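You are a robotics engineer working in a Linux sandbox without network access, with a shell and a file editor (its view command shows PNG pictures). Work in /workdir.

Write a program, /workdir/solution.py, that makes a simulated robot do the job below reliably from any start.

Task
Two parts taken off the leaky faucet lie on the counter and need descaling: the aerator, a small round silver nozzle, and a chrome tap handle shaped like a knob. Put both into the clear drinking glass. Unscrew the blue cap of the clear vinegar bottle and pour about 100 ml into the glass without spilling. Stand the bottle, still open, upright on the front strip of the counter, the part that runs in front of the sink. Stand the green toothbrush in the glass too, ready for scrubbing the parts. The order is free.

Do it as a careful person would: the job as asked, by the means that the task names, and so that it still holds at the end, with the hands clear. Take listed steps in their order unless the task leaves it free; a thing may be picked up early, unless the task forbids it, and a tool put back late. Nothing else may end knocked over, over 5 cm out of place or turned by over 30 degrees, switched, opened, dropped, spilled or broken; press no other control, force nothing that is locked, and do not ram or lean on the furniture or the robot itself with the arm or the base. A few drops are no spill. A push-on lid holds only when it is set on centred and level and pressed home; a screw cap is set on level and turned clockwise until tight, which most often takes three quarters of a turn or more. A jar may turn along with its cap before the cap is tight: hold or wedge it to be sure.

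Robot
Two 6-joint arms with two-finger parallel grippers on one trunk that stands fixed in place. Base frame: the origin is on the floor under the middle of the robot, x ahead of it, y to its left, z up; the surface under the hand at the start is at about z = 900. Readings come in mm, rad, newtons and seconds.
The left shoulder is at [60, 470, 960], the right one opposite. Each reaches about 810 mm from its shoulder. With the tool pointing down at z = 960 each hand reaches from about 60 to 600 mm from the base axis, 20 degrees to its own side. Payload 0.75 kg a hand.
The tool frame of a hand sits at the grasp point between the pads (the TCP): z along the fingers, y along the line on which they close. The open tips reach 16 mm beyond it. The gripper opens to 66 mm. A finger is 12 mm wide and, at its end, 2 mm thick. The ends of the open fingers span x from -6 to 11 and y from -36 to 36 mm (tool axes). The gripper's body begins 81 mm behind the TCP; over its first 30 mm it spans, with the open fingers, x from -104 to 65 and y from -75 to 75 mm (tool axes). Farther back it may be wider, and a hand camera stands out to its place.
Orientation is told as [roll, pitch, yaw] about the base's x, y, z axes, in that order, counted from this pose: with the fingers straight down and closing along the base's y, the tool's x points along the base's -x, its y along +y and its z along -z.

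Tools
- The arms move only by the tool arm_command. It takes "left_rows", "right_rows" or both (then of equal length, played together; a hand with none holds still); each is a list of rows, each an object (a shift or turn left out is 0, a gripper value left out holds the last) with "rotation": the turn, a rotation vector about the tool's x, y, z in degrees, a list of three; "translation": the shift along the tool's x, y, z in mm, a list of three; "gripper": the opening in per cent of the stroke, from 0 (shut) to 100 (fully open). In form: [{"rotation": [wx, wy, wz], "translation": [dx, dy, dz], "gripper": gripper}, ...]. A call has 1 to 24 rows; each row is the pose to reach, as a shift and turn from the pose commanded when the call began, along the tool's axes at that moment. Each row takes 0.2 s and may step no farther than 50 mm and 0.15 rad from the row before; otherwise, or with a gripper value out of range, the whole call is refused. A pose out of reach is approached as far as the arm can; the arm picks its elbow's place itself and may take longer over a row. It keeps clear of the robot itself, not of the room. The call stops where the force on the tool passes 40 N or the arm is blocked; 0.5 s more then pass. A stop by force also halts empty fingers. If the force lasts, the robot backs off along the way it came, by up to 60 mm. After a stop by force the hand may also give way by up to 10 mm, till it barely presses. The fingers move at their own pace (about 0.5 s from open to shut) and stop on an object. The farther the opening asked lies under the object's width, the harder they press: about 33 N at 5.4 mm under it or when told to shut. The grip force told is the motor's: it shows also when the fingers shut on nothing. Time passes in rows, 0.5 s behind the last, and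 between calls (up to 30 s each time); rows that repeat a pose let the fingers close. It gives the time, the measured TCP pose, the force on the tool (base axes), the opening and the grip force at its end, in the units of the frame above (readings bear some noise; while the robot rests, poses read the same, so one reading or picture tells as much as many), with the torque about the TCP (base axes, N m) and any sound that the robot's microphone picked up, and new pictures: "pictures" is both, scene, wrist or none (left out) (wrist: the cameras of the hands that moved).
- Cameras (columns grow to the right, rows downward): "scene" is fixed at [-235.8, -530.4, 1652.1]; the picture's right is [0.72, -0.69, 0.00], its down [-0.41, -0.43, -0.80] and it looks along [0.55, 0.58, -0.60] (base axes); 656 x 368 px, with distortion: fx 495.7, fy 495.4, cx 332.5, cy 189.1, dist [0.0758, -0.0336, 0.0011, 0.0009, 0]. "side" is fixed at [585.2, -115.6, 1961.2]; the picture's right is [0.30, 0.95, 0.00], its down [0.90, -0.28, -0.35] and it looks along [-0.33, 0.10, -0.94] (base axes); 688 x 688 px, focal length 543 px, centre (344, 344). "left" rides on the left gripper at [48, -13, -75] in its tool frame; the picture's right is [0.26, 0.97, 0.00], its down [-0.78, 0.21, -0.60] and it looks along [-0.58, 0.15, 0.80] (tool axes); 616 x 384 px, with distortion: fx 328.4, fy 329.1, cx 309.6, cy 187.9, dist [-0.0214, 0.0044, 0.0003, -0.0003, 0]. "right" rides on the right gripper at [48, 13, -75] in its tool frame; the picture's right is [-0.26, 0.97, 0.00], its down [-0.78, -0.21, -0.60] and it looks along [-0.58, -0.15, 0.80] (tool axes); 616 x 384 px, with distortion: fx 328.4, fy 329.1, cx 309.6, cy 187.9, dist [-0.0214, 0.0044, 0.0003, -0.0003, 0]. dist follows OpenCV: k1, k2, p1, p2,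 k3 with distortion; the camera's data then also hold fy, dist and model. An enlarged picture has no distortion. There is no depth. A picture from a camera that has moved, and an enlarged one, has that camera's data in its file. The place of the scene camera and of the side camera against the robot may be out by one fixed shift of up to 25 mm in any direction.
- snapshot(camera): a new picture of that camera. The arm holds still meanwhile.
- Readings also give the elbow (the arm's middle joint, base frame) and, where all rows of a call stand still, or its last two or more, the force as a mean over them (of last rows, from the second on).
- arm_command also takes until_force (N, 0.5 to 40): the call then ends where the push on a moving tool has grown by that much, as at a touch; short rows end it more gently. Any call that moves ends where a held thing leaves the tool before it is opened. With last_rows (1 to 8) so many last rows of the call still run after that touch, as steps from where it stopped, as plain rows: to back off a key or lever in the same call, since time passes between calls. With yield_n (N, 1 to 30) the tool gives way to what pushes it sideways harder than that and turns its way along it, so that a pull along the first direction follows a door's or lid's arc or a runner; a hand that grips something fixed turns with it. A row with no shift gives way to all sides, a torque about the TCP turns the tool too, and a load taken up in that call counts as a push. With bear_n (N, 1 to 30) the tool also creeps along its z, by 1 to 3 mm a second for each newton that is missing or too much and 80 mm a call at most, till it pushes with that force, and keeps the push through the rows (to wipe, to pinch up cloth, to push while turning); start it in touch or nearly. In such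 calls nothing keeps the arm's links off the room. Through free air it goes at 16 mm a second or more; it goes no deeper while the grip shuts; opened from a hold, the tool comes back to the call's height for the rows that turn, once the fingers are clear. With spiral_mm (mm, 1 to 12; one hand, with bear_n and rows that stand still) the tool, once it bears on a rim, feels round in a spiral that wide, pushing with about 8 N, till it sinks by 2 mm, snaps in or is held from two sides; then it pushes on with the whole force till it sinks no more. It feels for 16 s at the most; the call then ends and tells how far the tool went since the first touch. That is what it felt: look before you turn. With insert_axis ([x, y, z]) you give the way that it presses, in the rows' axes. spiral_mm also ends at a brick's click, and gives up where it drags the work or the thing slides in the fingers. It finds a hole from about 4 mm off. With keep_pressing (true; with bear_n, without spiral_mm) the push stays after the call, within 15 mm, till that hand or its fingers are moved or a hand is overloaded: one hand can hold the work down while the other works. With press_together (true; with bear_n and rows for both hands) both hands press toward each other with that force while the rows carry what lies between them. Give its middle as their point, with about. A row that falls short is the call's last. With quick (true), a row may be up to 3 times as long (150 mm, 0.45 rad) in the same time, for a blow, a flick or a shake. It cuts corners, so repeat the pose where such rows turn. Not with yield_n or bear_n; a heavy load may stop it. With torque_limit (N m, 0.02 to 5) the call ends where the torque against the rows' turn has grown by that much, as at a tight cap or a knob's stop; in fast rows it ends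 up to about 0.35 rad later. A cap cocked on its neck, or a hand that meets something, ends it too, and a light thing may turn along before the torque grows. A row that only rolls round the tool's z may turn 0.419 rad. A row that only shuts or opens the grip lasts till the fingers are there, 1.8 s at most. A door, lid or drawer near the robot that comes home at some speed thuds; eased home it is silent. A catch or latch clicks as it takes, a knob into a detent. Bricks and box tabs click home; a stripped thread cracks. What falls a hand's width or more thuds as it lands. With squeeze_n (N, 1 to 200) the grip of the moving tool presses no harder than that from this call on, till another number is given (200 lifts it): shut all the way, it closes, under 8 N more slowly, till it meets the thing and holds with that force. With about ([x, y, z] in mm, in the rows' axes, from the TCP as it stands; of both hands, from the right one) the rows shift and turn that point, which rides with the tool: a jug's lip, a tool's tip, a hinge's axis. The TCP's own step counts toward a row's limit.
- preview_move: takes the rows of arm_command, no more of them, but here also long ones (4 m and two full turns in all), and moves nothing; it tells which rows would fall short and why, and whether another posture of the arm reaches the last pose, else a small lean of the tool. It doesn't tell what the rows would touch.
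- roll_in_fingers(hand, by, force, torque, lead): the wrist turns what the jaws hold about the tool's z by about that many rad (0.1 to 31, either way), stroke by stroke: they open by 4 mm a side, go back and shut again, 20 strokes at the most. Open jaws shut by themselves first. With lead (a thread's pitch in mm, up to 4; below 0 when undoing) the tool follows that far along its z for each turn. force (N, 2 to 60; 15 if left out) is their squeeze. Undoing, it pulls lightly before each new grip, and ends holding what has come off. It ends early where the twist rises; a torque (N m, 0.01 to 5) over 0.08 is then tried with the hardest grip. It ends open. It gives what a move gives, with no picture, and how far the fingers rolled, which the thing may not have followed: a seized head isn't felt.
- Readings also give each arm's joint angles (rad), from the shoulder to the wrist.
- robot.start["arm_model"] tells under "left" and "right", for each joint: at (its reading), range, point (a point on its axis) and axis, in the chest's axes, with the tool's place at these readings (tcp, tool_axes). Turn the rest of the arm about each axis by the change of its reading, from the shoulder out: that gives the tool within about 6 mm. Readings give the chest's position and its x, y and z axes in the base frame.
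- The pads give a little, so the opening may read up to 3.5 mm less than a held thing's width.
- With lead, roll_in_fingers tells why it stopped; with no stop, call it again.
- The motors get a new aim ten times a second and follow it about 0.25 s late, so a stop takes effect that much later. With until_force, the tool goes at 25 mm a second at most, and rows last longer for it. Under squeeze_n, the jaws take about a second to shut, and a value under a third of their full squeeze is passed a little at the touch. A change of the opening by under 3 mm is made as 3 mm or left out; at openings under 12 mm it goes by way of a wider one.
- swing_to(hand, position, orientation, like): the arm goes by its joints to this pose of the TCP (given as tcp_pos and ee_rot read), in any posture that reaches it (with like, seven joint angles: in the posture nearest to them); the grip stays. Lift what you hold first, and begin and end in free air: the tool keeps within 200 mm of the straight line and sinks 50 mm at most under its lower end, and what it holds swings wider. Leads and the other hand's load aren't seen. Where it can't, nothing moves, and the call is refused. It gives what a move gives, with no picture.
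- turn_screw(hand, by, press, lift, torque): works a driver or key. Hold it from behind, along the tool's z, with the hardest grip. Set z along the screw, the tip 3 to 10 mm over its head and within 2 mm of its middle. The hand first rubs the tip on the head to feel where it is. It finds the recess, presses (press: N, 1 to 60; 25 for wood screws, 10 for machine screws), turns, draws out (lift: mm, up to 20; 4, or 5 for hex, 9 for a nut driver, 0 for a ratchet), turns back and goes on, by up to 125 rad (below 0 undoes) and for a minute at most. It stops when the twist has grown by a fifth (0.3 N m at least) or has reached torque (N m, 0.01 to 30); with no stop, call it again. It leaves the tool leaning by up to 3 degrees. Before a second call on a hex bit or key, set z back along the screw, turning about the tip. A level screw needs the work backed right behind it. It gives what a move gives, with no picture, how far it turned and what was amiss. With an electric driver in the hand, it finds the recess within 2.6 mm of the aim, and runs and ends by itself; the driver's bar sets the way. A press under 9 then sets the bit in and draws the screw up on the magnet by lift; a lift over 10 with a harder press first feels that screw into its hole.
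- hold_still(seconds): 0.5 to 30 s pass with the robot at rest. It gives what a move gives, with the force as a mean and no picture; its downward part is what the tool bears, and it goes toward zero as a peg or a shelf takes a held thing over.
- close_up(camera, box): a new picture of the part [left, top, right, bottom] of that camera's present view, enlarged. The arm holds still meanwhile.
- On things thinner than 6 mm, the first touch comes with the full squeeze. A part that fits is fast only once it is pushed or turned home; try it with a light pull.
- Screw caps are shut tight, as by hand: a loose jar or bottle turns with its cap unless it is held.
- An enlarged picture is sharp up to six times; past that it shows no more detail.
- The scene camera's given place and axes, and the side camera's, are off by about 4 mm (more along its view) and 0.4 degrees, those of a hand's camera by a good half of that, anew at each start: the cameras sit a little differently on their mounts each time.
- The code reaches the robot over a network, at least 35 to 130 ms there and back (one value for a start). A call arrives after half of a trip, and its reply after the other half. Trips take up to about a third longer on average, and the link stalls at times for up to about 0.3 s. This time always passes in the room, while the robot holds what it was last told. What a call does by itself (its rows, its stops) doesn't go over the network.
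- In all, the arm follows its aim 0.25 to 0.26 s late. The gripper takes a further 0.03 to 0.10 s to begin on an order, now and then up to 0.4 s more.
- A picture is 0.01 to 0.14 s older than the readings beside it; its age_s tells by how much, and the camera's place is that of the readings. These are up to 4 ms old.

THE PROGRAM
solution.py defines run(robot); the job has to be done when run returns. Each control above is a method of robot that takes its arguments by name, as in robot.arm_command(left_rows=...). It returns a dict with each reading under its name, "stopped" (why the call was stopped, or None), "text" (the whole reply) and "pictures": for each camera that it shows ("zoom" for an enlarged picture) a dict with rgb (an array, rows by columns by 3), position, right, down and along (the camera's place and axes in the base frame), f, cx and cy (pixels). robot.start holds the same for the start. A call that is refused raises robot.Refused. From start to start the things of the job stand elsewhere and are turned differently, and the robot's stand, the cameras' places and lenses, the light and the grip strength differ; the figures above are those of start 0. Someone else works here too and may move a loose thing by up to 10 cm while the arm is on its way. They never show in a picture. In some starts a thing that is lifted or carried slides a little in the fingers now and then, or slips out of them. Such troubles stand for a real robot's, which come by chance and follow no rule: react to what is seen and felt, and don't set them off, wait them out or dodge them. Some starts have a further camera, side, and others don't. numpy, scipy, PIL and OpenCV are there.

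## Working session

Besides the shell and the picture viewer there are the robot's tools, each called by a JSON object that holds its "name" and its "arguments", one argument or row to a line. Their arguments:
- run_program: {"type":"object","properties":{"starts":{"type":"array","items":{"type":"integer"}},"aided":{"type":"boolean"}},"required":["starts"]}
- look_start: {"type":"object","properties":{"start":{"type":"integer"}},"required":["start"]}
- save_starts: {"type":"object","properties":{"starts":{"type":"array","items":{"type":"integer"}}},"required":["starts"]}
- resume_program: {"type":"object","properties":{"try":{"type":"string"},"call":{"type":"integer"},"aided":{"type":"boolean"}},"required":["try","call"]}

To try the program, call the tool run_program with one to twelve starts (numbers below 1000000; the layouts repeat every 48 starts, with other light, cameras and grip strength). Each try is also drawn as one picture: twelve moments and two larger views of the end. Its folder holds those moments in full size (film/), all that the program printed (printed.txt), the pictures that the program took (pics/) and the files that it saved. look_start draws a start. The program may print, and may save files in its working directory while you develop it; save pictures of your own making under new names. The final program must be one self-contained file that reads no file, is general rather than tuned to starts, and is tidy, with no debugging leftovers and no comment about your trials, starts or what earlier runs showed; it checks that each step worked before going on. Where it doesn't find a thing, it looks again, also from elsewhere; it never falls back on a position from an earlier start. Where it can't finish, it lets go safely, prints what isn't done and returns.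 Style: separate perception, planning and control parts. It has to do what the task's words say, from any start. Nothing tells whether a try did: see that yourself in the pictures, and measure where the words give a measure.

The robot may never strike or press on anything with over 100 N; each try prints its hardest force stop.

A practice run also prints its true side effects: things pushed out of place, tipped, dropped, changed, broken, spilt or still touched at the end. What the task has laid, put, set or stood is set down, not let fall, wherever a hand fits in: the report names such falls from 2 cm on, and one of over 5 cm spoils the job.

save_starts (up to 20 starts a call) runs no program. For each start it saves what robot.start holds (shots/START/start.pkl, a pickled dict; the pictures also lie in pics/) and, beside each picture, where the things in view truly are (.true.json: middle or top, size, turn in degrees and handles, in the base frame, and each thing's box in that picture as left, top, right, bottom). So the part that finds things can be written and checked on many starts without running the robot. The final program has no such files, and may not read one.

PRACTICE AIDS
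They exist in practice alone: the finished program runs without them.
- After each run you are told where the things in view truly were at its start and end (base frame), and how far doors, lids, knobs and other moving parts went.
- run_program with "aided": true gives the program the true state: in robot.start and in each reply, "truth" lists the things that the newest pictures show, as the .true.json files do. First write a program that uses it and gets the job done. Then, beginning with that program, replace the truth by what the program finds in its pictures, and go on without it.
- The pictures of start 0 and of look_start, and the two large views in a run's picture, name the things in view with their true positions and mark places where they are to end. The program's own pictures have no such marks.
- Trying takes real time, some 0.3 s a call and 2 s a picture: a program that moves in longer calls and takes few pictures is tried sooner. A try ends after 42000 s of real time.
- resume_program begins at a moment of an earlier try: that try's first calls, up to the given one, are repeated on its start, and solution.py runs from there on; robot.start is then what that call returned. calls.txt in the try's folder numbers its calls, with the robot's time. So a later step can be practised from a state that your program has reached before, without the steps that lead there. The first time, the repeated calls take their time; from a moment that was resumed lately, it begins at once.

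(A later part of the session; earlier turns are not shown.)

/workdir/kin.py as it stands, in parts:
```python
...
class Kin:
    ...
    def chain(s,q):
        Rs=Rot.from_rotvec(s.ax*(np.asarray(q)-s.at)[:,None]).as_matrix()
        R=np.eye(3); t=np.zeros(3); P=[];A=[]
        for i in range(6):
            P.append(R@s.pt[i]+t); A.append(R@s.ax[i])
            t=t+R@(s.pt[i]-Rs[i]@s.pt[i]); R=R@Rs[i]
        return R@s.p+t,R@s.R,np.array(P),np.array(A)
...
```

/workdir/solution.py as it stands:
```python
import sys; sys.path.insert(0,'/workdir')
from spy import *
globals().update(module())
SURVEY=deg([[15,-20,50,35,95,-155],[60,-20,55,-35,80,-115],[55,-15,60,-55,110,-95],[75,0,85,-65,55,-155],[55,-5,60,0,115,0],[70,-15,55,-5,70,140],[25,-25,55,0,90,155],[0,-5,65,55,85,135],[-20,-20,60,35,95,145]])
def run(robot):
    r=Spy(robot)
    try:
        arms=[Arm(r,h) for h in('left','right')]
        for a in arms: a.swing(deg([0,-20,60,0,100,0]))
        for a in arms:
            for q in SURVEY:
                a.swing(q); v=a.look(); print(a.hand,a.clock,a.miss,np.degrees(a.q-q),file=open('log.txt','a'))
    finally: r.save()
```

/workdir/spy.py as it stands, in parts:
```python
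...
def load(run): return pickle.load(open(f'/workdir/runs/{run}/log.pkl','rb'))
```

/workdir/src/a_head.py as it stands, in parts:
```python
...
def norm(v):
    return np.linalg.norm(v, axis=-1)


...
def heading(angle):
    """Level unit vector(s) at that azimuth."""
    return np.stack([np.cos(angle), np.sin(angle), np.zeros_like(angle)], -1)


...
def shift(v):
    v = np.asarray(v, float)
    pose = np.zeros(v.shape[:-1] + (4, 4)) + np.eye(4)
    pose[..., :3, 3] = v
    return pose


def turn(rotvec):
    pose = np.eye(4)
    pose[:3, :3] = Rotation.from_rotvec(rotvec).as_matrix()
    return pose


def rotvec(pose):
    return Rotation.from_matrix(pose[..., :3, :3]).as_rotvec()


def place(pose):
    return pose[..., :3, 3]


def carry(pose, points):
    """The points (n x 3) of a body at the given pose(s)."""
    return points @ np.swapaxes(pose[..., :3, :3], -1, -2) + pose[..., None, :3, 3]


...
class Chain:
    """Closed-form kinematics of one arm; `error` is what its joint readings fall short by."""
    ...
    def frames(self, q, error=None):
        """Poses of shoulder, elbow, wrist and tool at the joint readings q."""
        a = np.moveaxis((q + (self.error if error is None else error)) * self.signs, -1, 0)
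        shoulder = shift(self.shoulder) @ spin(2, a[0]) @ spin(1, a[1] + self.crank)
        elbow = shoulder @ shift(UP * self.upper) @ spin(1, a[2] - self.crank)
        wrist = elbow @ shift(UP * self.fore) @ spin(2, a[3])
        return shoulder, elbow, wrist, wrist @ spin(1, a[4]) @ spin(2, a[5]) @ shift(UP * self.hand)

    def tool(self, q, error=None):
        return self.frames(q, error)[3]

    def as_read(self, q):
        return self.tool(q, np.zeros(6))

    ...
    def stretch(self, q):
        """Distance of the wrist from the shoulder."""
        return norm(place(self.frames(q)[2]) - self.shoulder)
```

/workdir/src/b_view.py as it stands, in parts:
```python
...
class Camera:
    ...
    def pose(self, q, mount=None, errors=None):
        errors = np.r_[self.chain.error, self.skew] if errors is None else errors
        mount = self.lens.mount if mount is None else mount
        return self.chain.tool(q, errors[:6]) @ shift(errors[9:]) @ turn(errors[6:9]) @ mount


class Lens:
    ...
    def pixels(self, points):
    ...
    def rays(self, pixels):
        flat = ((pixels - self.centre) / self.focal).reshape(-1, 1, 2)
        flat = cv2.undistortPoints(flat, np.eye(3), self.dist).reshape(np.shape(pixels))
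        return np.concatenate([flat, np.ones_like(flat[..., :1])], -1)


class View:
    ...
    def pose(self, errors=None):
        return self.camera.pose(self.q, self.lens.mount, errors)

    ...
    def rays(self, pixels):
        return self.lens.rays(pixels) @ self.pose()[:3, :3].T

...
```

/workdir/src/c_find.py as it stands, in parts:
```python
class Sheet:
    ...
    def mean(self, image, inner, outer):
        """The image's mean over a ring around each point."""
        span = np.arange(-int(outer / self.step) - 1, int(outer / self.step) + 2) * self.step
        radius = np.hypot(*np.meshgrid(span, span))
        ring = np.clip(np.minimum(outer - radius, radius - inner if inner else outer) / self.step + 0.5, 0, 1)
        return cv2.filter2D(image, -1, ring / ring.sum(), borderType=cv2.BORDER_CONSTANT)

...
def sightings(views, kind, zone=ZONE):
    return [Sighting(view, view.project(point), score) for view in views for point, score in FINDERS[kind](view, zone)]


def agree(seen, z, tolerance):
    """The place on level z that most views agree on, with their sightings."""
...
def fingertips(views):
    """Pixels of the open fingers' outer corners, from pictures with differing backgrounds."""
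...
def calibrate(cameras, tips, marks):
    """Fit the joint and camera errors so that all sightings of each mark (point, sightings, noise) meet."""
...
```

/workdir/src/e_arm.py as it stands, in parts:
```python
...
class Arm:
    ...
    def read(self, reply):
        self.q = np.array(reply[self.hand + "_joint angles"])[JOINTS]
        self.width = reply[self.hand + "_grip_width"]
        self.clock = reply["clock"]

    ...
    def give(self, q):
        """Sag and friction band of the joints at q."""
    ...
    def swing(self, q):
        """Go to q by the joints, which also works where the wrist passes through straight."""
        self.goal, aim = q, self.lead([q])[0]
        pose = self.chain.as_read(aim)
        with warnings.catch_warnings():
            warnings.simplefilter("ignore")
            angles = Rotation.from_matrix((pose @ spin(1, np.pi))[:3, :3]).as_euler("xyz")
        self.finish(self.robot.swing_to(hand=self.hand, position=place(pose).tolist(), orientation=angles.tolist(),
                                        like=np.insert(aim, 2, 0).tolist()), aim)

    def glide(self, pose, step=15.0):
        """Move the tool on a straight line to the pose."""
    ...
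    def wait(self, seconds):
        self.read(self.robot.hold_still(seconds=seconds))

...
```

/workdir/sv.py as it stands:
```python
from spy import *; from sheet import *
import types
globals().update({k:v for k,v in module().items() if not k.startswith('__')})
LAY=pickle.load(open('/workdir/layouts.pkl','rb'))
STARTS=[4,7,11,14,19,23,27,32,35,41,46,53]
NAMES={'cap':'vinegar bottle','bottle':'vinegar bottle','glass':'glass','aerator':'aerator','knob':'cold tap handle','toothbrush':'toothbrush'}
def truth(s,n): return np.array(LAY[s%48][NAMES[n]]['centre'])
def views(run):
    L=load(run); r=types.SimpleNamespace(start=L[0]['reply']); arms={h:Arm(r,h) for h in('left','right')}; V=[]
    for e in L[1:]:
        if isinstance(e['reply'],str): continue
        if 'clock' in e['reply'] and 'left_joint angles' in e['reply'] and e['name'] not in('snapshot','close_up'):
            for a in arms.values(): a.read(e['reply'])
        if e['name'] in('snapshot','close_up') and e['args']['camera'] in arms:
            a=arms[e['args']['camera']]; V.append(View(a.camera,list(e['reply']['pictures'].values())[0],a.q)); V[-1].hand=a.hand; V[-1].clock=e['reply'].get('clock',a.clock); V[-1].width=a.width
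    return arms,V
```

```bash
cd /workdir && cat > t_cal2.py <<'EOF'
from sv import *
import sys
np.set_printoptions(precision=2)
D={}
for s in STARTS:
    arms,V=views(f'022_start{s}'); cams=[a.camera for a in arms.values()]
    for c in cams:
        px=np.concatenate([v.rgb[::4,::4].reshape(-1,3) for v in V if v.camera is c]); g=px.sum(1); c.white=np.median(px[g>=np.percentile(g,75)],0)
    tips=[fingertips([v for v in V if v.camera is c]) for c in cams]
    S={k:sightings(V,k,np.array([truth(s,k)[:2]-100,truth(s,k)[:2]+100])) for k in('bottle','glass','toothbrush','aerator')}
    for tol in(45,10):
        M=[(*agree(S[k],LEVEL[k],tol),.5) for k in list(S)[:3]]; P=calibrate(cams,tips,M)
    for c,tip,h in zip(cams,tips,arms):
        rows=[(i,x.view.q,x.view.lens.mount,x.view.lens.rays(x.pixel)[:2]) for i,k in enumerate(S) for x in agree(S[k],LEVEL[k],10)[1] if x.view.camera is c]
        D[s,h]=dict(start=load(f'022_start{s}')[0]['reply'],tip=tip,tab=[np.array(c) for c in zip(*rows)],X=np.array([truth(s,k) for k in S]),yaw=deg(LAY[s%48]['toothbrush']['yaw']))
pickle.dump(D,open('marks.pkl','wb'))
EOF
cat > t_cal3.py <<'EOF'
from sv import *
np.set_printoptions(precision=2)
D=pickle.load(open('marks.pkl','rb')); K=list(D); C={k:Arm(types.SimpleNamespace(start=D[k]['start']),k[1]).camera for k in K}
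def one(k,e,g):
    d=D[k]; c=C[k]; X=d['X'].copy(); X[:,2]=np.array([1111,1010,907,905])+g[:4]; X[2]-=(41+g[4])*heading(d['yaw'])
    i,q,m,f=d['tab']; e=e*ERROR_SPREAD; l=carry(inv(c.pose(q,m,e)),X[i,None])[:,0]; r=(l[:,:2]/l[:,2:]-f)*328*(1+g[9]/100)+f*328*g[9]/100*0+f*g[10]*3.28
    T=TIPS.copy(); sg=1 if k[1]=='left' else -1; near=0 if sg>0 else 1
    T[near]+=[g[5],sg*g[6],0]; T[1-near]+=[g[7],-sg*g[8],0]
    t=c.lens.pixels(carry(inv(shift(e[9:])@turn(e[6:9])@c.lens.mount),T))-d['tip']
    return r,t,i
def res(x):
    g=x[-11:]; out=[]
    for n,k in enumerate(K):
        r,t,i=one(k,x[12*n:12*n+12],g); r=r/np.array([.6,.4,.6,1])[i,None]; out+=[(r/np.sqrt(1+norm(r)[:,None]/2)).ravel(),t.ravel()/.7,x[12*n:12*n+12]]
    return np.r_[np.concatenate(out),g/[5,5,5,5,5,3,3,3,3,.001,1]]
from scipy.sparse import lil_matrix
sp=[]
for n,k in enumerate(K):
    m=np.zeros((len(D[k]['tab'][0])*2+16,12*len(K)+11)); m[:,12*n:12*n+12]=1; m[:,-11:]=1; sp.append(m)
m=np.zeros((11,12*len(K)+11)); m[:,-11:]=1; sp=np.vstack(sp+[m])
x=np.zeros(12*len(K)+11)
from scipy.optimize._numdiff import approx_derivative
for it in range(25):
    J=approx_derivative(res,x,sparsity=sp,method='2-point',abs_step=1e-5).toarray(); x-=np.linalg.lstsq(J,res(x),rcond=None)[0]
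g=x[-11:]; print(g); R=[one(k,x[12*n:12*n+12],g) for n,k in enumerate(K)]
r=np.vstack([a[0] for a in R]); i=np.concatenate([a[2] for a in R]); 
for j in range(4): print(j,len(r[i==j]),np.median(r[i==j],0),np.percentile(norm(r[i==j]),[50,90,99]))
print('tips',np.std([a[1] for a in R],0)); E=x[:-11].reshape(-1,12)*ERROR_SPREAD; E[:,:9]=np.degrees(E[:,:9]); print(E.mean(0)); print(E.std(0))
for k,e,a in zip(K,E,R): print(k,e,'%.2f'%np.median(norm(a[0])))
pickle.dump({k:x[12*n:12*n+12]*ERROR_SPREAD for n,k in enumerate(K)},open('truecal.pkl','wb'))
EOF
export OMP_NUM_THREADS=1 OPENBLAS_NUM_THREADS=1; python3 t_cal2.py && python3 t_cal3.py
```

```text
[ 1.33 -0.71 -0.15 -2.2  -3.98  0.16 -0.6   0.66  0.23 -0.   -0.1 ]
0 131 [ 0.17 -0.11] [0.81 2.3  4.66]
1 194 [0.02 0.02] [0.58 1.86 4.35]
2 107 [ 0.11 -0.1 ] [0.84 2.36 5.98]
3 141 [-0.1  -0.01] [0.98 2.6  3.82]
tips [[0.83 1.05]
 [0.86 1.11]]
[-0.14  0.08 -0.18  0.12  0.37 -0.08 -0.06 -0.07 -0.13 -0.62 -0.02 -0.37]
[0.73 0.3  0.42 2.08 1.07 2.05 0.18 0.22 0.6  1.94 1.2  2.14]
(4, 'left') [-0.67 -0.21  0.28  1.66 -0.27  3.18  0.13 -0.18  0.15 -0.86  0.98  1.77] 0.51
(4, 'right') [-0.3   0.24 -0.53  1.39 -0.04 -0.06 -0.3  -0.2  -0.16  2.9  -0.78 -3.14] 0.99
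(7, 'left') [-0.19  0.38 -0.87 -2.05  3.06 -3.11 -0.3  -0.01  0.02  0.59  0.36 -4.09] 1.88
(7, 'right') [-0.41  0.19 -0.32  0.08  1.4  -3.09  0.02 -0.44 -0.18  1.86  1.32 -2.01] 0.70
(11, 'left') [ 0.62  0.11 -0.24 -1.82  0.35 -0.76 -0.1  -0.44  0.16 -2.   -1.14  3.98] 0.69
(11, 'right') [-0.08 -0.47  0.25  1.   -1.02 -3.95 -0.11 -0.16 -0.22  0.35  0.37 -1.51] 0.77
(14, 'left') [ 0.36 -0.04 -0.06 -0.14 -0.99 -0.07  0.11 -0.1   0.1   1.21 -1.06 -2.11] 0.76
(14, 'right') [ 0.81  0.39 -0.49 -2.95  1.18 -0.59 -0.19 -0.02 -0.11 -4.26 -1.44  2.75] 0.56
(19, 'left') [-0.86  0.08 -0.25  2.31  0.06  2.21 -0.14  0.13  0.06 -2.86  0.66  1.94] 0.77
(19, 'right') [-0.41 -0.    0.03  1.2  -0.08  0.14 -0.14 -0.31 -0.01 -0.32 -0.34  0.7 ] 0.60
(23, 'left') [-1.77  0.16 -0.58  3.84  0.93  1.92 -0.28 -0.04  0.11  2.64 -2.32 -3.7 ] 1.80
(23, 'right') [-0.76  0.02 -0.66  1.32  1.84 -1.35  0.01 -0.21 -0.15 -0.56  1.73  0.72] 0.94
(27, 'left') [ 0.54 -0.13  0.21 -0.98 -1.4   1.58  0.01 -0.06  0.17 -0.26  0.5   2.08] 0.70
(27, 'right') [-0.64 -0.24  0.45  1.76 -0.65 -1.38  0.32 -0.07 -0.11 -2.75 -0.26 -0.32] 0.66
(32, 'left') [ 0.54  0.72 -0.99 -2.53  2.24  2.45  0.02 -0.02  0.08  0.42 -0.77  1.25] 1.40
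(32, 'right') [-0.49  0.19 -0.15  0.45  1.19  0.5   0.16  0.17 -0.07  1.23  0.18  2.03] 1.14
(35, 'left') [-0.15  0.23 -0.23  0.77  0.24  0.11 -0.43  0.01  0.18 -2.58 -0.23 -1.22] 0.85
(35, 'right') [ 0.82  0.35 -0.1  -2.66 -0.09  0.95  0.06 -0.05 -0.12 -0.56 -2.16  0.3 ] 0.95
(41, 'left') [ 0.85  0.48 -0.37 -2.69  0.6   0.17 -0.27 -0.21  0.07 -0.67  1.57 -0.13] 0.70
(41, 'right') [ 1.27  0.12  0.01 -3.53 -0.05 -0.07  0.12  0.06 -0.11 -1.98 -0.37 -2.67] 0.60
(46, 'left') [-1.15 -0.61  0.65  3.47 -0.46  1.5  -0.08 -0.19  0.29 -0.2  -0.33 -0.63] 0.54
(46, 'right') [-0.75 -0.1  -0.15  1.76  0.75  1.02  0.18 -0.01 -0.16 -1.25  1.99 -0.09] 0.49
(53, 'left') [ 0.3   0.3  -0.67 -0.94  0.96 -5.12 -0.11  0.68 -2.94 -5.05 -0.94 -2.58] 1.96
(53, 'right') [-0.75 -0.28  0.45  2.18 -0.77  1.83 -0.12 -0.12 -0.13 -0.03  2.11 -2.09] 0.59
```

```bash
cd /workdir && cat > t_cal4.py <<'EOF'
from sv import *
np.set_printoptions(precision=2)
D=pickle.load(open('marks.pkl','rb')); K=list(D); A={k:Arm(types.SimpleNamespace(start=D[k]['start']),k[1]) for k in K}
for k in K[:4]:
    m=inv(A[k].camera.lens.mount)@D[k]['tab'][2]; print(k,abs(place(m)).max(0),np.degrees(abs(rotvec(m)).max(0)))
def torque(a,q):
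    s,_=a.give(q); return (np.degrees(s)-[0,.114,0,0,0,0])/[1,.169,.11,.455,.255,1]
for k in K: D[k]['G']=np.array([torque(A[k],q) for q in D[k]['tab'][1]])
def fit(k,terms):
    d=D[k]; c=A[k].camera; X=d['X'].copy(); X[:,2]=[1112,1009.5,907,904]; X[2]-=37*heading(d['yaw']); i,q,m,f=d['tab']; G=d['G']
    sizes={'none':0,'scale':6,'sin':6,'cos':6,'sin2':12,'G':4,'sgn':4,'base':6,'len':3,'f':3,'tool':3,'wrist':2,'tilt':2,'axes':6,'q5':2,'q0':2,'q3':2,'q4':2,'q1':2,'q2':2}
    def res(x,soft=True):
        e=x[:12]*ERROR_SPREAD; p={}; n=12
        for t in terms: p[t]=x[n:n+sizes[t]]; n+=sizes[t]
        dq=0*q; ff=f
        if 'scale' in p: dq=dq+deg(1)*p['scale']*q
        if 'sin' in p: dq=dq+deg(1)*p['sin']*np.sin(q)
        if 'cos' in p: dq=dq+deg(1)*p['cos']*np.cos(q)
        if 'sin2' in p: dq=dq+deg(.5)*(p['sin2'][:6]*np.sin(2*q)+p['sin2'][6:]*np.cos(2*q))
        for j in range(6):
            if 'q%d'%j in p: dq[:,j]+=deg(1)*(p['q%d'%j][0]*np.sin(q[:,j])+p['q%d'%j][1]*np.cos(q[:,j]))
        if 'G' in p: dq=dq+deg(1)*np.r_[0,p['G']*[.3,.3,1,1],0]*G
        if 'sgn' in p: dq=dq+deg(.5)*np.r_[0,p['sgn'],0]*np.tanh(G*20)
        T=c.chain.tool(q+dq,e[:6])
        if 'len' in p:
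            F=c.chain.frames(q+dq,e[:6]); T=shift(3*(F[0][:,:3,2]*p['len'][0]+F[1][:,:3,2]*p['len'][1]+T[:,:3,2]*p['len'][2]))@T
        if 'base' in p: T=shift(c.chain.shoulder+p['base'][:3]*4)@turn(deg(.7)*p['base'][3:])@shift(-c.chain.shoulder)@T
        if 'tilt' in p: T=shift(c.chain.shoulder)@turn(deg(.7)*np.r_[p['tilt'],0])@shift(-c.chain.shoulder)@T
        if 'tool' in p: T=T@turn(deg(1.5)*p['tool'])
        if 'wrist' in p: T=T@shift(-200*UP)@turn(deg(1)*np.r_[p['wrist'],0])@shift(200*UP)
        if 'f' in p: ff=f*(1+p['f'][0]*.01)+p['f'][1:]/100
        M=shift(e[9:])@turn(e[6:9]); l=carry(inv(T@M@m),X[i,None])[:,0]; r=(l[:,:2]/l[:,2:]-ff)*328
        if not soft: return r
        r=r/np.array([.6,.4,.6,1])[i,None]
        t=(c.lens.pixels(carry(inv(M@c.lens.mount),TIPS))-d['tip'])/1.2; r=np.vstack([r,t])
        return np.r_[(r/np.sqrt(1+norm(r)[:,None]/2)).ravel(),x]
    o=least_squares(res,np.zeros(12+sum(sizes[t] for t in terms)),method='lm',ftol=1e-4); 
    return o.cost*2+np.linalg.slogdet(o.jac.T@o.jac)[1],np.median(norm(res(o.x,False))),o.x
if __name__=='__main__':
  import sys
  for t in sys.argv[1:]:
    R=[fit(k,t.split('+')) for k in K]; print(t,'%.0f'%sum(r[0] for r in R),'med %.2f'%np.mean([r[1] for r in R]),'mean',np.mean([r[2][12:] for r in R],0),'sd',np.std([r[2][12:] for r in R],0),flush=True)
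EOF
export OMP_NUM_THREADS=1 OPENBLAS_NUM_THREADS=1; python3 t_cal4.py none scale sin cos sin2 G sgn base tilt len f tool wrist q0 q1 q2 q3 q4 q5
```

```text
(4, 'left') [2.64 1.99 1.22] [0.36 0.08 0.16]
(4, 'right') [1.21 1.   0.87] [0.3  0.26 0.14]
(7, 'left') [1.49 2.02 1.01] [0.27 0.17 0.18]
(7, 'right') [1.1  1.13 0.68] [0.09 0.07 0.16]
none 2641 med 0.85 mean [] sd []
scale 2968 med 0.65 mean [-0.21  0.22 -0.26 -0.11 -0.13 -0.  ] sd [0.26 0.39 0.42 0.13 0.2  0.03]
sin 2851 med 0.69 mean [-0.21  0.15 -0.26 -0.07 -0.13 -0.01] sd [0.28 0.35 0.53 0.13 0.46 0.08]
cos 2915 med 0.66 mean [ 0.18  0.22 -0.01  0.03  0.07  0.03] sd [0.34 0.36 0.5  0.22 0.2  0.17]
sin2 3076 med 0.55 mean [-0.28  0.35  0.24 -0.17  0.07 -0.07  0.21  0.26  0.34  0.04  0.25 -0.15] sd [0.49 0.5  0.48 0.27 0.19 0.22 0.38 0.46 0.73 0.22 0.5  0.27]
G 2812 med 0.69 mean [ 0.18 -0.1  -0.07  0.01] sd [0.29 0.41 0.28 0.15]
sgn 2685 med 0.79 mean [ 0.14 -0.23 -0.04  0.1 ] sd [0.54 0.51 0.19 0.29]
base 2516 med 0.50 mean [ 0.46  0.06  0.04 -0.    0.12 -0.05] sd [0.85 0.49 0.38 0.31 0.56 0.56]
tilt 2628 med 0.73 mean [0.02 0.06] sd [0.31 0.58]
len 2602 med 0.76 mean [ 0.01  0.17 -0.01] sd [0.66 0.66 0.61]
f 2779 med 0.82 mean [ 0.07  0.1  -0.03] sd [0.3  0.28 0.31]
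tool 2797 med 0.85 mean [-0.04 -0.03 -0.06] sd [0.11 0.1  0.21]
wrist 2781 med 0.82 mean [-0.04 -0.  ] sd [0.13 0.19]
q0 2698 med 0.79 mean [-0.13  0.04] sd [0.28 0.33]
q1 2685 med 0.81 mean [0.28 0.14] sd [0.43 0.27]
q2 2677 med 0.81 mean [-0.15 -0.09] sd [0.44 0.34]
q3 2748 med 0.77 mean [-0.01  0.03] sd [0.15 0.22]
q4 2714 med 0.83 mean [-0.16  0.06] sd [0.68 0.18]
q5 2831 med 0.85 mean [-0.03  0.01] sd [0.08 0.14]
```

```bash
cd /workdir && python3 - <<'EOF'
s=open('src/e_arm.py').read()
s=s.replace("""                                        like=np.insert(aim, 2, 0).tolist()), aim)
""","""                                        like=np.insert(aim, 2, 0).tolist()), aim)
        self.wait(0.8)
""")
open('src/e_arm.py','w').write(s)
s=open('solution.py').read()
s=s.replace("[70,-15,55,-5,70,140],","[70,-15,55,-5,70,140],[45,15,35,20,75,160],[35,25,40,-30,85,-150],")
open('solution.py','w').write(s)
EOF
python3 -c "
from spy import *
exec(open('solution.py').read())
st=pickle.load(open('shots/0/start.pkl','rb'))
c=Chain(st['arm_model']['right'],np.array(st['chest position']))
S=SURVEY[5:9]
for a,b in zip(S,S[1:]):
    p=carry(c.tool(np.linspace(a,b,20)),np.array([(0,36,16),(0,-36,16),(-104,0,-90),(65,0,-70),(0,75,-81),(0,-75,-81)])); print(p.min((0,1)),p.max((0,1)),place(c.tool(b)),c.stretch(b))
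"
```

```text
[ 109.6 -267.5 1280.9] [ 426.1  -29.3 1503.1] [ 382.   -54.8 1321.5] 592.90192737386
[ 286.1 -302.6 1167.4] [ 574.1  -29.3 1413.7] [ 560.6 -241.  1184.7] 586.8943100501468
[ 180.2 -475.6 1167.4] [ 573.3 -154.6 1503. ] [ 286.9 -364.2 1417. ] 562.225392783272
```

{"name": "run_program", "arguments": {
  "starts": [7,23,32,35,41,53]
}}

```text
start 7: the program ran to its end; ended at 91 s after 70 calls; force stops 0; side effects: none; picture: runs/023_start7/film.png
truly, at the start (base frame, mm): aerator middle [372.0, -139.0, 905.0], turned 73.0 degrees; glass middle [412.0, -2.0, 955.0], turned -125.0 degrees; cold tap handle middle [317.0, -253.0, 924.0], turned -71.0 degrees; vinegar bottle middle [462.0, 111.0, 1009.0], turned -157.0 degrees; counter front strip top [385.0, 0.0, 900.0], turned -90.0 degrees; toothbrush middle [339.0, 194.0, 908.0], turned -12.0 degrees; scrubbing brush middle [503.0, 453.0, 942.0], turned -87.0 degrees; vinegar bottle cap middle [462.0, 111.0, 1113.0], turned -157.0 degrees
truly, at the end (base frame, mm): aerator middle [372.0, -139.0, 905.0], turned 73.0 degrees; glass middle [412.0, -2.0, 955.0], turned -125.0 degrees; cold tap handle middle [317.0, -253.0, 924.0], turned -71.0 degrees; vinegar bottle middle [462.0, 111.0, 1009.0], turned -157.0 degrees; counter front strip top [385.0, 0.0, 900.0], turned -90.0 degrees; toothbrush middle [339.0, 194.0, 908.0], turned -12.0 degrees; vinegar bottle cap middle [462.0, 111.0, 1113.0], turned -157.0 degrees
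truly, parts that move: spout outlet turns from 0 (shut) to 0 (open) degrees: 0 at the start, 0 to 0 on the way, 0 at the end

start 23: the program ran to its end; ended at 90 s after 70 calls; force stops 0; side effects: none; picture: runs/023_start23/film.png
truly, at the start (base frame, mm): aerator middle [323.0, -53.0, 905.0], turned -21.0 degrees; glass middle [451.0, -105.0, 955.0], turned 124.0 degrees; cold tap handle middle [378.0, -195.0, 924.0], turned -111.0 degrees; vinegar bottle middle [377.0, 209.0, 1009.0], turned 83.0 degrees; counter front strip top [385.0, 50.0, 900.0], turned -90.0 degrees; toothbrush middle [426.0, 496.0, 908.0], turned -125.0 degrees; vinegar bottle cap middle [377.0, 209.0, 1113.0], turned 83.0 degrees
truly, at the end (base frame, mm): aerator middle [323.0, -53.0, 905.0], turned -21.0 degrees; glass middle [451.0, -105.0, 955.0], turned 124.0 degrees; cold tap handle middle [378.0, -195.0, 924.0], turned -111.0 degrees; vinegar bottle middle [377.0, 209.0, 1009.0], turned 83.0 degrees; counter front strip top [385.0, 50.0, 900.0], turned -90.0 degrees; toothbrush middle [426.0, 496.0, 908.0], turned -125.0 degrees; vinegar bottle cap middle [377.0, 209.0, 1113.0], turned 83.0 degrees
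truly, parts that move: spout outlet turns from 0 (shut) to 0 (open) degrees: 0 at the start, 0 to 0 on the way, 0 at the end

start 32: the program ran to its end; ended at 90 s after 70 calls; force stops 0; side effects: none; picture: runs/023_start32/film.png
truly, at the start (base frame, mm): aerator middle [566.0, -203.0, 905.0], turned 177.0 degrees; glass middle [480.0, -78.0, 955.0], turned 122.0 degrees; cold tap handle middle [475.0, 94.0, 924.0], turned 78.0 degrees; vinegar bottle middle [510.0, 184.0, 1009.0], turned 21.0 degrees; counter front strip top [435.0, 0.0, 900.0], turned -90.0 degrees; toothbrush middle [433.0, 361.0, 908.0], turned 49.0 degrees; vinegar bottle cap middle [510.0, 184.0, 1113.0], turned 21.0 degrees; scrubbing brush middle [610.0, 549.0, 942.0], turned -87.0 degrees
truly, at the end (base frame, mm): aerator middle [566.0, -203.0, 905.0], turned 177.0 degrees; glass middle [480.0, -78.0, 955.0], turned 122.0 degrees; cold tap handle middle [475.0, 94.0, 924.0], turned 78.0 degrees; vinegar bottle middle [510.0, 184.0, 1009.0], turned 21.0 degrees; counter front strip top [435.0, 0.0, 900.0], turned -90.0 degrees; toothbrush middle [433.0, 361.0, 908.0], turned 49.0 degrees; vinegar bottle cap middle [510.0, 184.0, 1113.0], turned 21.0 degrees

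start 35: the program ran to its end; ended at 93 s after 70 calls; force stops 0; side effects: none; picture: runs/023_start35/film.png
truly, at the start (base frame, mm): aerator middle [390.0, -220.0, 905.0], turned -25.0 degrees; glass middle [492.0, 97.0, 955.0], turned -92.0 degrees; cold tap handle middle [297.0, -88.0, 924.0], turned 178.0 degrees; vinegar bottle middle [397.0, 111.0, 1009.0], turned 26.0 degrees; counter front strip top [385.0, 0.0, 900.0], turned -90.0 degrees; toothbrush middle [368.0, 464.0, 908.0], turned -152.0 degrees; scrubbing brush middle [560.0, 520.0, 942.0], turned -87.0 degrees; vinegar bottle cap middle [397.0, 111.0, 1113.0], turned 26.0 degrees
truly, at the end (base frame, mm): aerator middle [390.0, -220.0, 905.0], turned -25.0 degrees; glass middle [492.0, 97.0, 955.0], turned -92.0 degrees; cold tap handle middle [297.0, -88.0, 924.0], turned 178.0 degrees; vinegar bottle middle [397.0, 111.0, 1009.0], turned 26.0 degrees; counter front strip top [385.0, 0.0, 900.0], turned -90.0 degrees; toothbrush middle [368.0, 464.0, 908.0], turned -152.0 degrees; vinegar bottle cap middle [397.0, 111.0, 1113.0], turned 26.0 degrees
truly, parts that move: spout outlet turns from 0 (shut) to 0 (open) degrees: 0 at the start, 0 to 0 on the way, 0 at the end

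start 41: the program ran to its end; ended at 98 s after 70 calls; force stops 0; side effects: none; picture: runs/023_start41/film.png
truly, at the start (base frame, mm): aerator middle [492.0, -342.0, 905.0], turned 53.0 degrees; glass middle [644.0, -176.0, 955.0], turned -90.0 degrees; cold tap handle middle [513.0, -285.0, 924.0], turned -12.0 degrees; vinegar bottle middle [612.0, 23.0, 1009.0], turned -33.0 degrees; counter front strip top [585.0, -100.0, 900.0], turned -90.0 degrees; toothbrush middle [521.0, 306.0, 908.0], turned -167.0 degrees
truly, at the end (base frame, mm): aerator middle [492.0, -342.0, 905.0], turned 53.0 degrees; glass middle [644.0, -176.0, 955.0], turned -90.0 degrees; cold tap handle middle [513.0, -285.0, 924.0], turned -12.0 degrees; vinegar bottle middle [612.0, 23.0, 1009.0], turned -33.0 degrees; counter front strip top [585.0, -100.0, 900.0], turned -90.0 degrees; toothbrush middle [521.0, 306.0, 908.0], turned -167.0 degrees

start 53: the program ran to its end; ended at 95 s after 70 calls; force stops 0; side effects: none; picture: runs/023_start53/film.png
truly, at the start (base frame, mm): aerator middle [396.0, -139.0, 905.0], turned -102.0 degrees; glass middle [455.0, -17.0, 955.0], turned 114.0 degrees; cold tap handle middle [421.0, -235.0, 924.0], turned 13.0 degrees; vinegar bottle middle [371.0, 154.0, 1009.0], turned 125.0 degrees; counter front strip top [385.0, 0.0, 900.0], turned -90.0 degrees; toothbrush middle [431.0, 305.0, 908.0], turned -128.0 degrees; vinegar bottle cap middle [371.0, 154.0, 1113.0], turned 125.0 degrees; scrubbing brush middle [560.0, 399.0, 942.0], turned -87.0 degrees
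truly, at the end (base frame, mm): aerator middle [396.0, -139.0, 905.0], turned -102.0 degrees; glass middle [455.0, -17.0, 955.0], turned 114.0 degrees; cold tap handle middle [421.0, -235.0, 924.0], turned 13.0 degrees; vinegar bottle middle [371.0, 154.0, 1009.0], turned 125.0 degrees; counter front strip top [385.0, 0.0, 900.0], turned -90.0 degrees; toothbrush middle [431.0, 305.0, 908.0], turned -128.0 degrees; vinegar bottle cap middle [371.0, 154.0, 1113.0], turned 125.0 degrees
truly, parts that move: spout outlet turns from 0 (shut) to 0 (open) degrees: 0 at the start, 0 to 0 on the way, 0 at the end
```

```bash
cd /workdir && sed -i 's/^STARTS=.*/STARTS=[7,23,32,35,41,53]; RUN="023"/' sv.py && sed -i "s/f'022_start{s}'/f'{RUN}_start{s}'/g" t_cal.py t_cal2.py && export OMP_NUM_THREADS=1 OPENBLAS_NUM_THREADS=1; python3 t_cal2.py && python3 t_cal3.py && python3 t_cal4.py none scale sin cos G sgn base tilt len f tool wrist q0 q1 q2 q3 q4 q5
```

```text
[ 0.23 -1.96 -1.87 -3.61 -4.62  1.26 -0.58  1.5  -0.37 -0.    0.02]
0 62 [ 0.22 -0.08] [0.69 2.29 3.19]
1 110 [0.01 0.05] [0.55 1.43 3.47]
2 53 [ 0.21 -0.11] [0.94 2.05 2.45]
3 81 [-0.3   0.22] [1.2  2.22 2.96]
tips [[0.45 0.21]
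 [0.43 0.24]]
[-0.07  0.27 -0.26 -0.48  0.9  -0.32 -0.09 -0.14 -0.03  0.32  0.26  0.13]
[0.77 0.29 0.43 2.13 1.04 1.89 0.15 0.15 0.08 1.74 1.43 2.18]
(7, 'left') [-0.22  0.57 -0.81 -2.04  2.97 -3.32 -0.28 -0.09 -0.09  1.03  0.85 -2.86] 1.73
(7, 'right') [-0.44  0.27 -0.31  0.1   1.43 -3.22 -0.06 -0.47 -0.11  2.38  0.85 -1.09] 0.53
(23, 'left') [-1.5   0.08 -0.15  3.56  0.64  1.87 -0.16 -0.12  0.03  3.09 -1.74 -2.55] 1.19
(23, 'right') [-0.72  0.04 -0.47  1.25  1.72 -1.45 -0.03 -0.24 -0.06 -0.02  1.22  1.65] 0.67
(32, 'left') [ 0.47  0.78 -0.97 -2.49  2.23  2.26  0.05 -0.11 -0.05  1.08 -0.29  1.97] 1.20
(32, 'right') [-0.59  0.49 -0.36  0.54  1.29  0.38  0.13  0.08  0.    1.96 -0.23  2.59] 0.82
(35, 'left') [-0.14  0.15  0.04  0.71  0.1   0.03 -0.37 -0.13  0.09 -1.96  0.25 -0.29] 0.67
(35, 'right') [ 0.79  0.41 -0.03 -2.61 -0.1   0.68  0.06 -0.04  0.06  0.   -2.7   1.04] 0.63
(41, 'left') [ 0.85  0.32 -0.06 -2.66  0.46  0.18 -0.16 -0.31  0.04  0.09  1.96  0.39] 0.63
(41, 'right') [ 1.32  0.17  0.06 -3.56 -0.08 -0.18  0.08 -0.03 -0.02 -1.16 -0.83 -2.24] 0.69
(53, 'left') [ 0.08  0.33 -0.69 -0.67  0.97 -2.85 -0.19  0.08 -0.2  -3.29  2.15  4.44] 0.95
(53, 'right') [-0.7  -0.41  0.68  2.15 -0.84  1.78 -0.19 -0.24 -0.07  0.63  1.64 -1.45] 0.63
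(7, 'left') [0.99 2.03 1.04] [0.19 0.17 0.1 ]
(7, 'right') [0.63 1.16 0.65] [0.09 0.13 0.14]
(23, 'left') [2.01 2.97 0.73] [0.18 0.1  0.12]
(23, 'right') [1.21 0.91 0.49] [0.19 0.16 0.11]
none 1343 med 0.82 mean [] sd []
scale 1577 med 0.73 mean [-0.17 -0.19 -0.16 -0.03 -0.06 -0.01] sd [0.12 0.31 0.2  0.12 0.17 0.04]
sin 1514 med 0.75 mean [-0.16 -0.17 -0.21  0.02 -0.08 -0.04] sd [0.12 0.27 0.25 0.1  0.56 0.09]
cos 1511 med 0.73 mean [ 0.28  0.28  0.16 -0.01  0.06  0.1 ] sd [0.22 0.23 0.25 0.21 0.09 0.14]
G 1452 med 0.75 mean [ 0.1  -0.23 -0.16 -0.03] sd [0.14 0.43 0.22 0.12]
sgn 1377 med 0.80 mean [ 0.4  -0.43 -0.1   0.24] sd [0.45 0.47 0.13 0.28]
base 1241 med 0.42 mean [ 0.71  0.07  0.24  0.14  0.31 -0.04] sd [0.64 0.41 0.33 0.21 0.67 0.64]
tilt 1331 med 0.73 mean [0.11 0.06] sd [0.22 0.68]
len 1316 med 0.75 mean [0.14 0.33 0.32] sd [0.55 0.56 0.64]
f 1416 med 0.80 mean [-0.04  0.19 -0.22] sd [0.23 0.23 0.25]
tool 1421 med 0.82 mean [-0.06 -0.01 -0.  ] sd [0.11 0.1  0.23]
wrist 1412 med 0.82 mean [-0.06  0.1 ] sd [0.12 0.16]
q0 1389 med 0.77 mean [-0.09  0.18] sd [0.12 0.17]
q1 1392 med 0.83 mean [-0.   0.2] sd [0.18 0.24]
q2 1392 med 0.82 mean [-0.16  0.  ] sd [0.17 0.24]
q3 1396 med 0.76 mean [ 0.08 -0.01] sd [0.13 0.24]
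q4 1384 med 0.82 mean [0.3  0.05] sd [0.7  0.14]
q5 1439 med 0.85 mean [-0.02  0.03] sd [0.06 0.14]
```

```bash
cd /workdir && python3 - <<'EOF'
from sv import *
np.set_printoptions(precision=2)
for s in (7,23,41):
  L=load(f'023_start{s}'); st=L[0]['reply']
  for h in('left','right'):
    a=Arm(types.SimpleNamespace(start=st),h); c=a.chain; E=[]
    for e in L:
        r=e['reply']
        if h+'_tcp_pos' in r:
            T=c.as_read(np.array(r[h+'_joint angles'])[JOINTS]); R=Rotation.from_euler('xyz',r[h+'_ee_rot']).as_matrix()@np.diag([-1,1,-1.])
            E.append(np.r_[place(T)-r[h+'_tcp_pos'],np.degrees(Rotation.from_matrix(T[:3,:3]@R.T).as_rotvec())])
    print(s,h,abs(np.array(E)).max(0),c.shoulder,c.upper,c.fore,c.hand,c.crank)
print(st['arm_model']['left'],st['chest position'],st['chest axes'],st['left_joint angles'])
arms,V=views('023_start23')
for v in V[:11]:
    m=inv(v.camera.lens.mount)@v.lens.mount; print(place(m),np.degrees(rotvec(m)))
EOF
```

```text
7 left [0.74 0.74 0.67 0.1  0.18 0.13] [ 59.9 470.1 959.9] 305.8949329426691 300.00554994866343 199.7049323376867 0.19575190895725514
7 right [0.69 0.61 0.69 0.13 0.2  0.13] [  59.9 -469.9  959.9] 305.8238872292353 300.00554994866343 199.70490730074715 0.19575906680781305
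23 left [0.55 1.05 0.61 0.12 0.14 0.16] [ 59.9 469.8 959.9] 305.88478223017233 299.95214618335376 199.7037305610489 0.19595142964107165
23 right [0.9  0.73 0.66 0.18 0.14 0.11] [  59.9 -470.2  959.9] 305.894916597187 300.06862548423817 199.7043314502718 0.19575223515663556
41 left [0.65 0.73 0.83 0.13 0.2  0.15] [ 59.9 469.9 960.1] 305.8809899290899 299.97448224807385 199.7058587022424 0.19607557105331289
41 right [0.77 0.7  0.87 0.15 0.2  0.17] [  59.9 -470.1  960.1] 305.88097358286274 300.036947724776 199.70573351809412 0.1959059588835646
{'at': [0.00244, -0.3358, 0.0, 1.58476, -0.0014, 1.90031, 0.00262], 'range': [[-3.05433, 3.05433], [-1.81514, 1.22173], [0.0, 0.0], [0.03491, 3.10669], [-3.05433, 3.05433], [-1.8326, 2.19911], [-3.05433, 3.05433]], 'point': [[60.0, 470.0, -48.1], [60.0, 470.0, 0.0], [60.0, 470.0, 0.0], [17.4, 470.1, 302.9], [207.1, 469.7, 366.1], [302.0, 469.4, 397.7], [301.2, 469.6, 293.0]], 'axis': [[0.0, 0.0, -1.0], [0.0024, 1.0, 0.0], [0.0, 0.0, 0.0], [0.0024, 1.0, 0.0], [-0.9487, 0.0022, -0.3162], [0.0019, 1.0, 0.0013], [0.0078, -0.0013, 1.0]], 'slides': [False, False, False, False, False, False, False], 'tcp': [300.5, 469.7, 198.0], 'tool_axes': [[-1.0, -0.0015, 0.007], [-0.0015, 1.0, 0.0013], [-0.007, 0.0013, -1.0]]} [-0.1, -0.1, 960.1] [[1.0, 0.0, 0.0], [0.0, 1.0, 0.0], [0.0, 0.0, 1.0]] [0.002, -0.335, 0.0, 1.585, -0.002, 1.901, 0.002]
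[-1.25  2.34  0.53] [-0.04  0.03  0.03]
[-1.6   2.69  0.47] [-0.01 -0.05  0.07]
[-2.01  1.81 -0.37] [-0.01  0.09 -0.05]
[ 0.44  2.53 -0.46] [ 0.04 -0.   -0.06]
[-1.22 -0.1  -0.57] [-0.15 -0.05  0.03]
[ 0.83  1.75 -0.06] [ 0.04 -0.04 -0.  ]
[0.48 2.48 0.72] [ 0.04 -0.02  0.05]
[-1.11  2.5   0.68] [-0.03  0.06 -0.04]
[-0.58  2.97 -0.73] [ 0.18 -0.1  -0.12]
[-0.33  2.5   0.49] [ 0.08 -0.05  0.05]
[-0.89  2.69  0.04] [ 0.04  0.02 -0.08]
```

```bash
cd /workdir && python3 - <<'EOF'
from sv import *
np.set_printoptions(precision=2)
for s in STARTS:
  L=load(f'023_start{s}'); last=L[0]['reply']; P={'left':[],'right':[]}
  for e in L:
    r=e['reply']
    if 'left_tcp_pos' in r: last=r
    for h,p in (r.get('pictures') or {}).items():
        if h in P:
            R=Rotation.from_euler('xyz',last[h+'_ee_rot']).as_matrix()@np.diag([-1,1,-1.]); P[h].append((np.array(last[h+'_tcp_pos']),R,np.array(p['position']),np.c_[p['right'],p['down'],p['along']]))
  for h in P:
    A=np.vstack([np.c_[R,np.eye(3)] for t,R,p,C in P[h]]); b=np.concatenate([p-t for t,R,p,C in P[h]]); x=np.linalg.lstsq(A,b,rcond=None)[0]; x0=np.linalg.lstsq(A[:,:3],b,rcond=None)[0]
    M=Rotation.from_matrix([R.T@C for t,R,p,C in P[h]])
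    print(s,h,'m',x[:3],'b',x[3:],'res %.2f rigid %.2f'%((A@x-b).std(),(A[:,:3]@x0-b).std()),np.degrees(M.mean().as_rotvec()),np.degrees((M.mean().inv()*M).as_rotvec().std(0)))
print(p.keys() if isinstance(p,dict) else '')
EOF
```

```text
7 left m [ 47.68 -12.58 -74.93] b [-0.82  0.48 -0.68] res 0.15 rigid 0.56 [-31.17 -24.    72.48] [0.03 0.05 0.04]
7 right m [ 47.67  12.58 -74.93] b [ 0.25 -0.14 -0.1 ] res 0.13 rigid 0.19 [-25.67 -33.37 100.83] [0.04 0.04 0.02]
23 left m [ 47.61 -12.6  -75.02] b [-1.34 -0.06 -0.98] res 0.12 rigid 0.61 [-31.11 -23.93  72.42] [0.08 0.06 0.04]
23 right m [ 47.75  12.62 -75.22] b [ 0.42  0.27 -0.39] res 0.13 rigid 0.19 [-25.71 -33.32 100.73] [0.07 0.07 0.05]
32 left m [ 47.64 -12.64 -74.96] b [ 0.88 -0.57 -0.81] res 0.13 rigid 0.37 [-31.13 -23.95  72.34] [0.04 0.04 0.05]
32 right m [ 47.59  12.57 -75.09] b [-0.29  0.04 -0.23] res 0.14 rigid 0.20 [-25.69 -33.38 100.71] [0.05 0.05 0.05]
35 left m [ 47.65 -12.65 -75.04] b [-0.34  0.97 -0.77] res 0.14 rigid 0.66 [-31.15 -24.02  72.39] [0.08 0.05 0.07]
35 right m [ 47.64  12.68 -75.09] b [ 0.14 -0.24 -0.15] res 0.14 rigid 0.20 [-25.64 -33.42 100.78] [0.07 0.08 0.05]
41 left m [ 47.66 -12.68 -75.1 ] b [ 0.8  -1.12 -1.13] res 0.13 rigid 0.49 [-31.11 -23.99  72.44] [0.05 0.04 0.05]
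41 right m [ 48.33  12.82 -74.6 ] b [-0.27  0.22 -0.3 ] res 0.14 rigid 0.24 [-25.66 -33.39 100.75] [0.06 0.05 0.05]
53 left m [ 47.65 -12.7  -74.99] b [-0.95  0.74 -0.98] res 0.15 rigid 0.74 [-31.17 -23.97  72.39] [0.04 0.04 0.05]
53 right m [ 47.94  12.6  -75.29] b [ 0.52 -0.15 -0.61] res 0.12 rigid 0.29 [-25.71 -33.38 100.78] [0.05 0.05 0.04]
dict_keys(['position', 'right', 'down', 'along', 'f', 'cx', 'cy', 'fy', 'dist', 'model', 'age_s', 'rgb'])
```

```bash
cd /workdir && export OMP_NUM_THREADS=1 OPENBLAS_NUM_THREADS=1; python3 - <<'EOF'
from t_cal4 import *
for k in K:
    c,m,x=fit(k,['base']); e=x[:12]*ERROR_SPREAD; e[:9]=np.degrees(e[:9]); print(k,'%.2f'%m,e[:6],e[6:9],e[9:],'base',x[12:15]*4,x[15:]*.7)
EOF
```

```text
(7, 'left') [0.99 2.03 1.04] [0.19 0.17 0.1 ]
(7, 'right') [0.63 1.16 0.65] [0.09 0.13 0.14]
(23, 'left') [2.01 2.97 0.73] [0.18 0.1  0.12]
(23, 'right') [1.21 0.91 0.49] [0.19 0.16 0.11]
(7, 'left') 0.68 [ 0.05 -0.38 -0.21 -1.85  3.07 -3.08] [-0.1  -0.11  0.  ] [-0.05  1.39 -2.6 ] base [ 7.61 -1.13  2.56] [ 0.31  0.78 -0.1 ]
(7, 'right') 0.42 [-0.1   0.1  -0.11  0.05  1.41 -3.24] [-0.07 -0.34 -0.02] [ 1.54  0.98 -2.56] base [1.98 1.14 1.  ] [-0.02  0.16 -0.19]
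(23, 'left') 0.71 [-0.38 -0.67 -0.11  3.7   0.59  1.98] [-0.03  0.11 -0.02] [ 2.23 -1.71 -3.58] base [2.87 4.24 0.58] [0.09 0.73 0.75]
(23, 'right') 0.35 [-0.16 -0.33 -0.42  1.33  1.78 -1.47] [-0.01 -0.11  0.01] [-1.04  1.35  0.63] base [ 3.51 -0.51  0.1 ] [ 0.12  0.65 -0.32]
(32, 'left') 0.44 [ 0.23 -0.31 -0.39 -2.47  2.2   2.43] [ 0.15  0.02 -0.05] [-0.   -0.57  1.16] base [ 4.19 -1.64  1.26] [ 0.21  0.77 -0.44]
(32, 'right') 0.21 [0.   0.2  0.35 0.48 1.14 0.55] [-0.04  0.11  0.03] [ 1.18 -0.23  1.21] base [ 7.09 -1.17  2.9 ] [-0.02  0.    0.01]
(35, 'left') 0.29 [-0.03  0.47  0.29  0.66  0.09 -0.05] [-0.34 -0.04 -0.01] [-2.82  0.44 -1.16] base [ 2.26 -0.8   0.2 ] [-0.   -0.71  0.05]
(35, 'right') 0.37 [ 0.26  0.37  0.05 -2.62 -0.03  0.72] [0.04 0.09 0.05] [-0.88 -2.64 -0.34] base [ 1.43  2.03 -1.21] [-0.08 -0.43  0.5 ]
(41, 'left') 0.44 [ 0.31  0.04  0.11 -2.63  0.44  0.24] [-0.07 -0.17 -0.01] [-0.87  1.85 -0.68] base [1.29 0.18 2.1 ] [ 0.34 -0.1  -0.61]
(41, 'right') 0.53 [ 0.38  0.04 -0.03 -3.54 -0.04 -0.22] [0.11 0.1  0.03] [-2.   -0.79 -3.44] base [-0.46  1.74  2.17] [-0.11  0.27  0.75]
(53, 'left') 0.31 [ 0.12 -0.55 -0.41 -0.66  0.97 -2.6 ] [-0.12  0.18 -0.02] [-3.65  2.11  3.35] base [ 3.76 -0.06 -1.33] [ 0.12  0.53 -0.24]
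(53, 'right') 0.29 [-0.25 -0.02  0.39  2.11 -0.78  1.66] [-0.17 -0.05  0.02] [-0.45  1.68 -2.27] base [-1.49 -0.73  1.23] [ 0.25 -0.02 -0.48]
```

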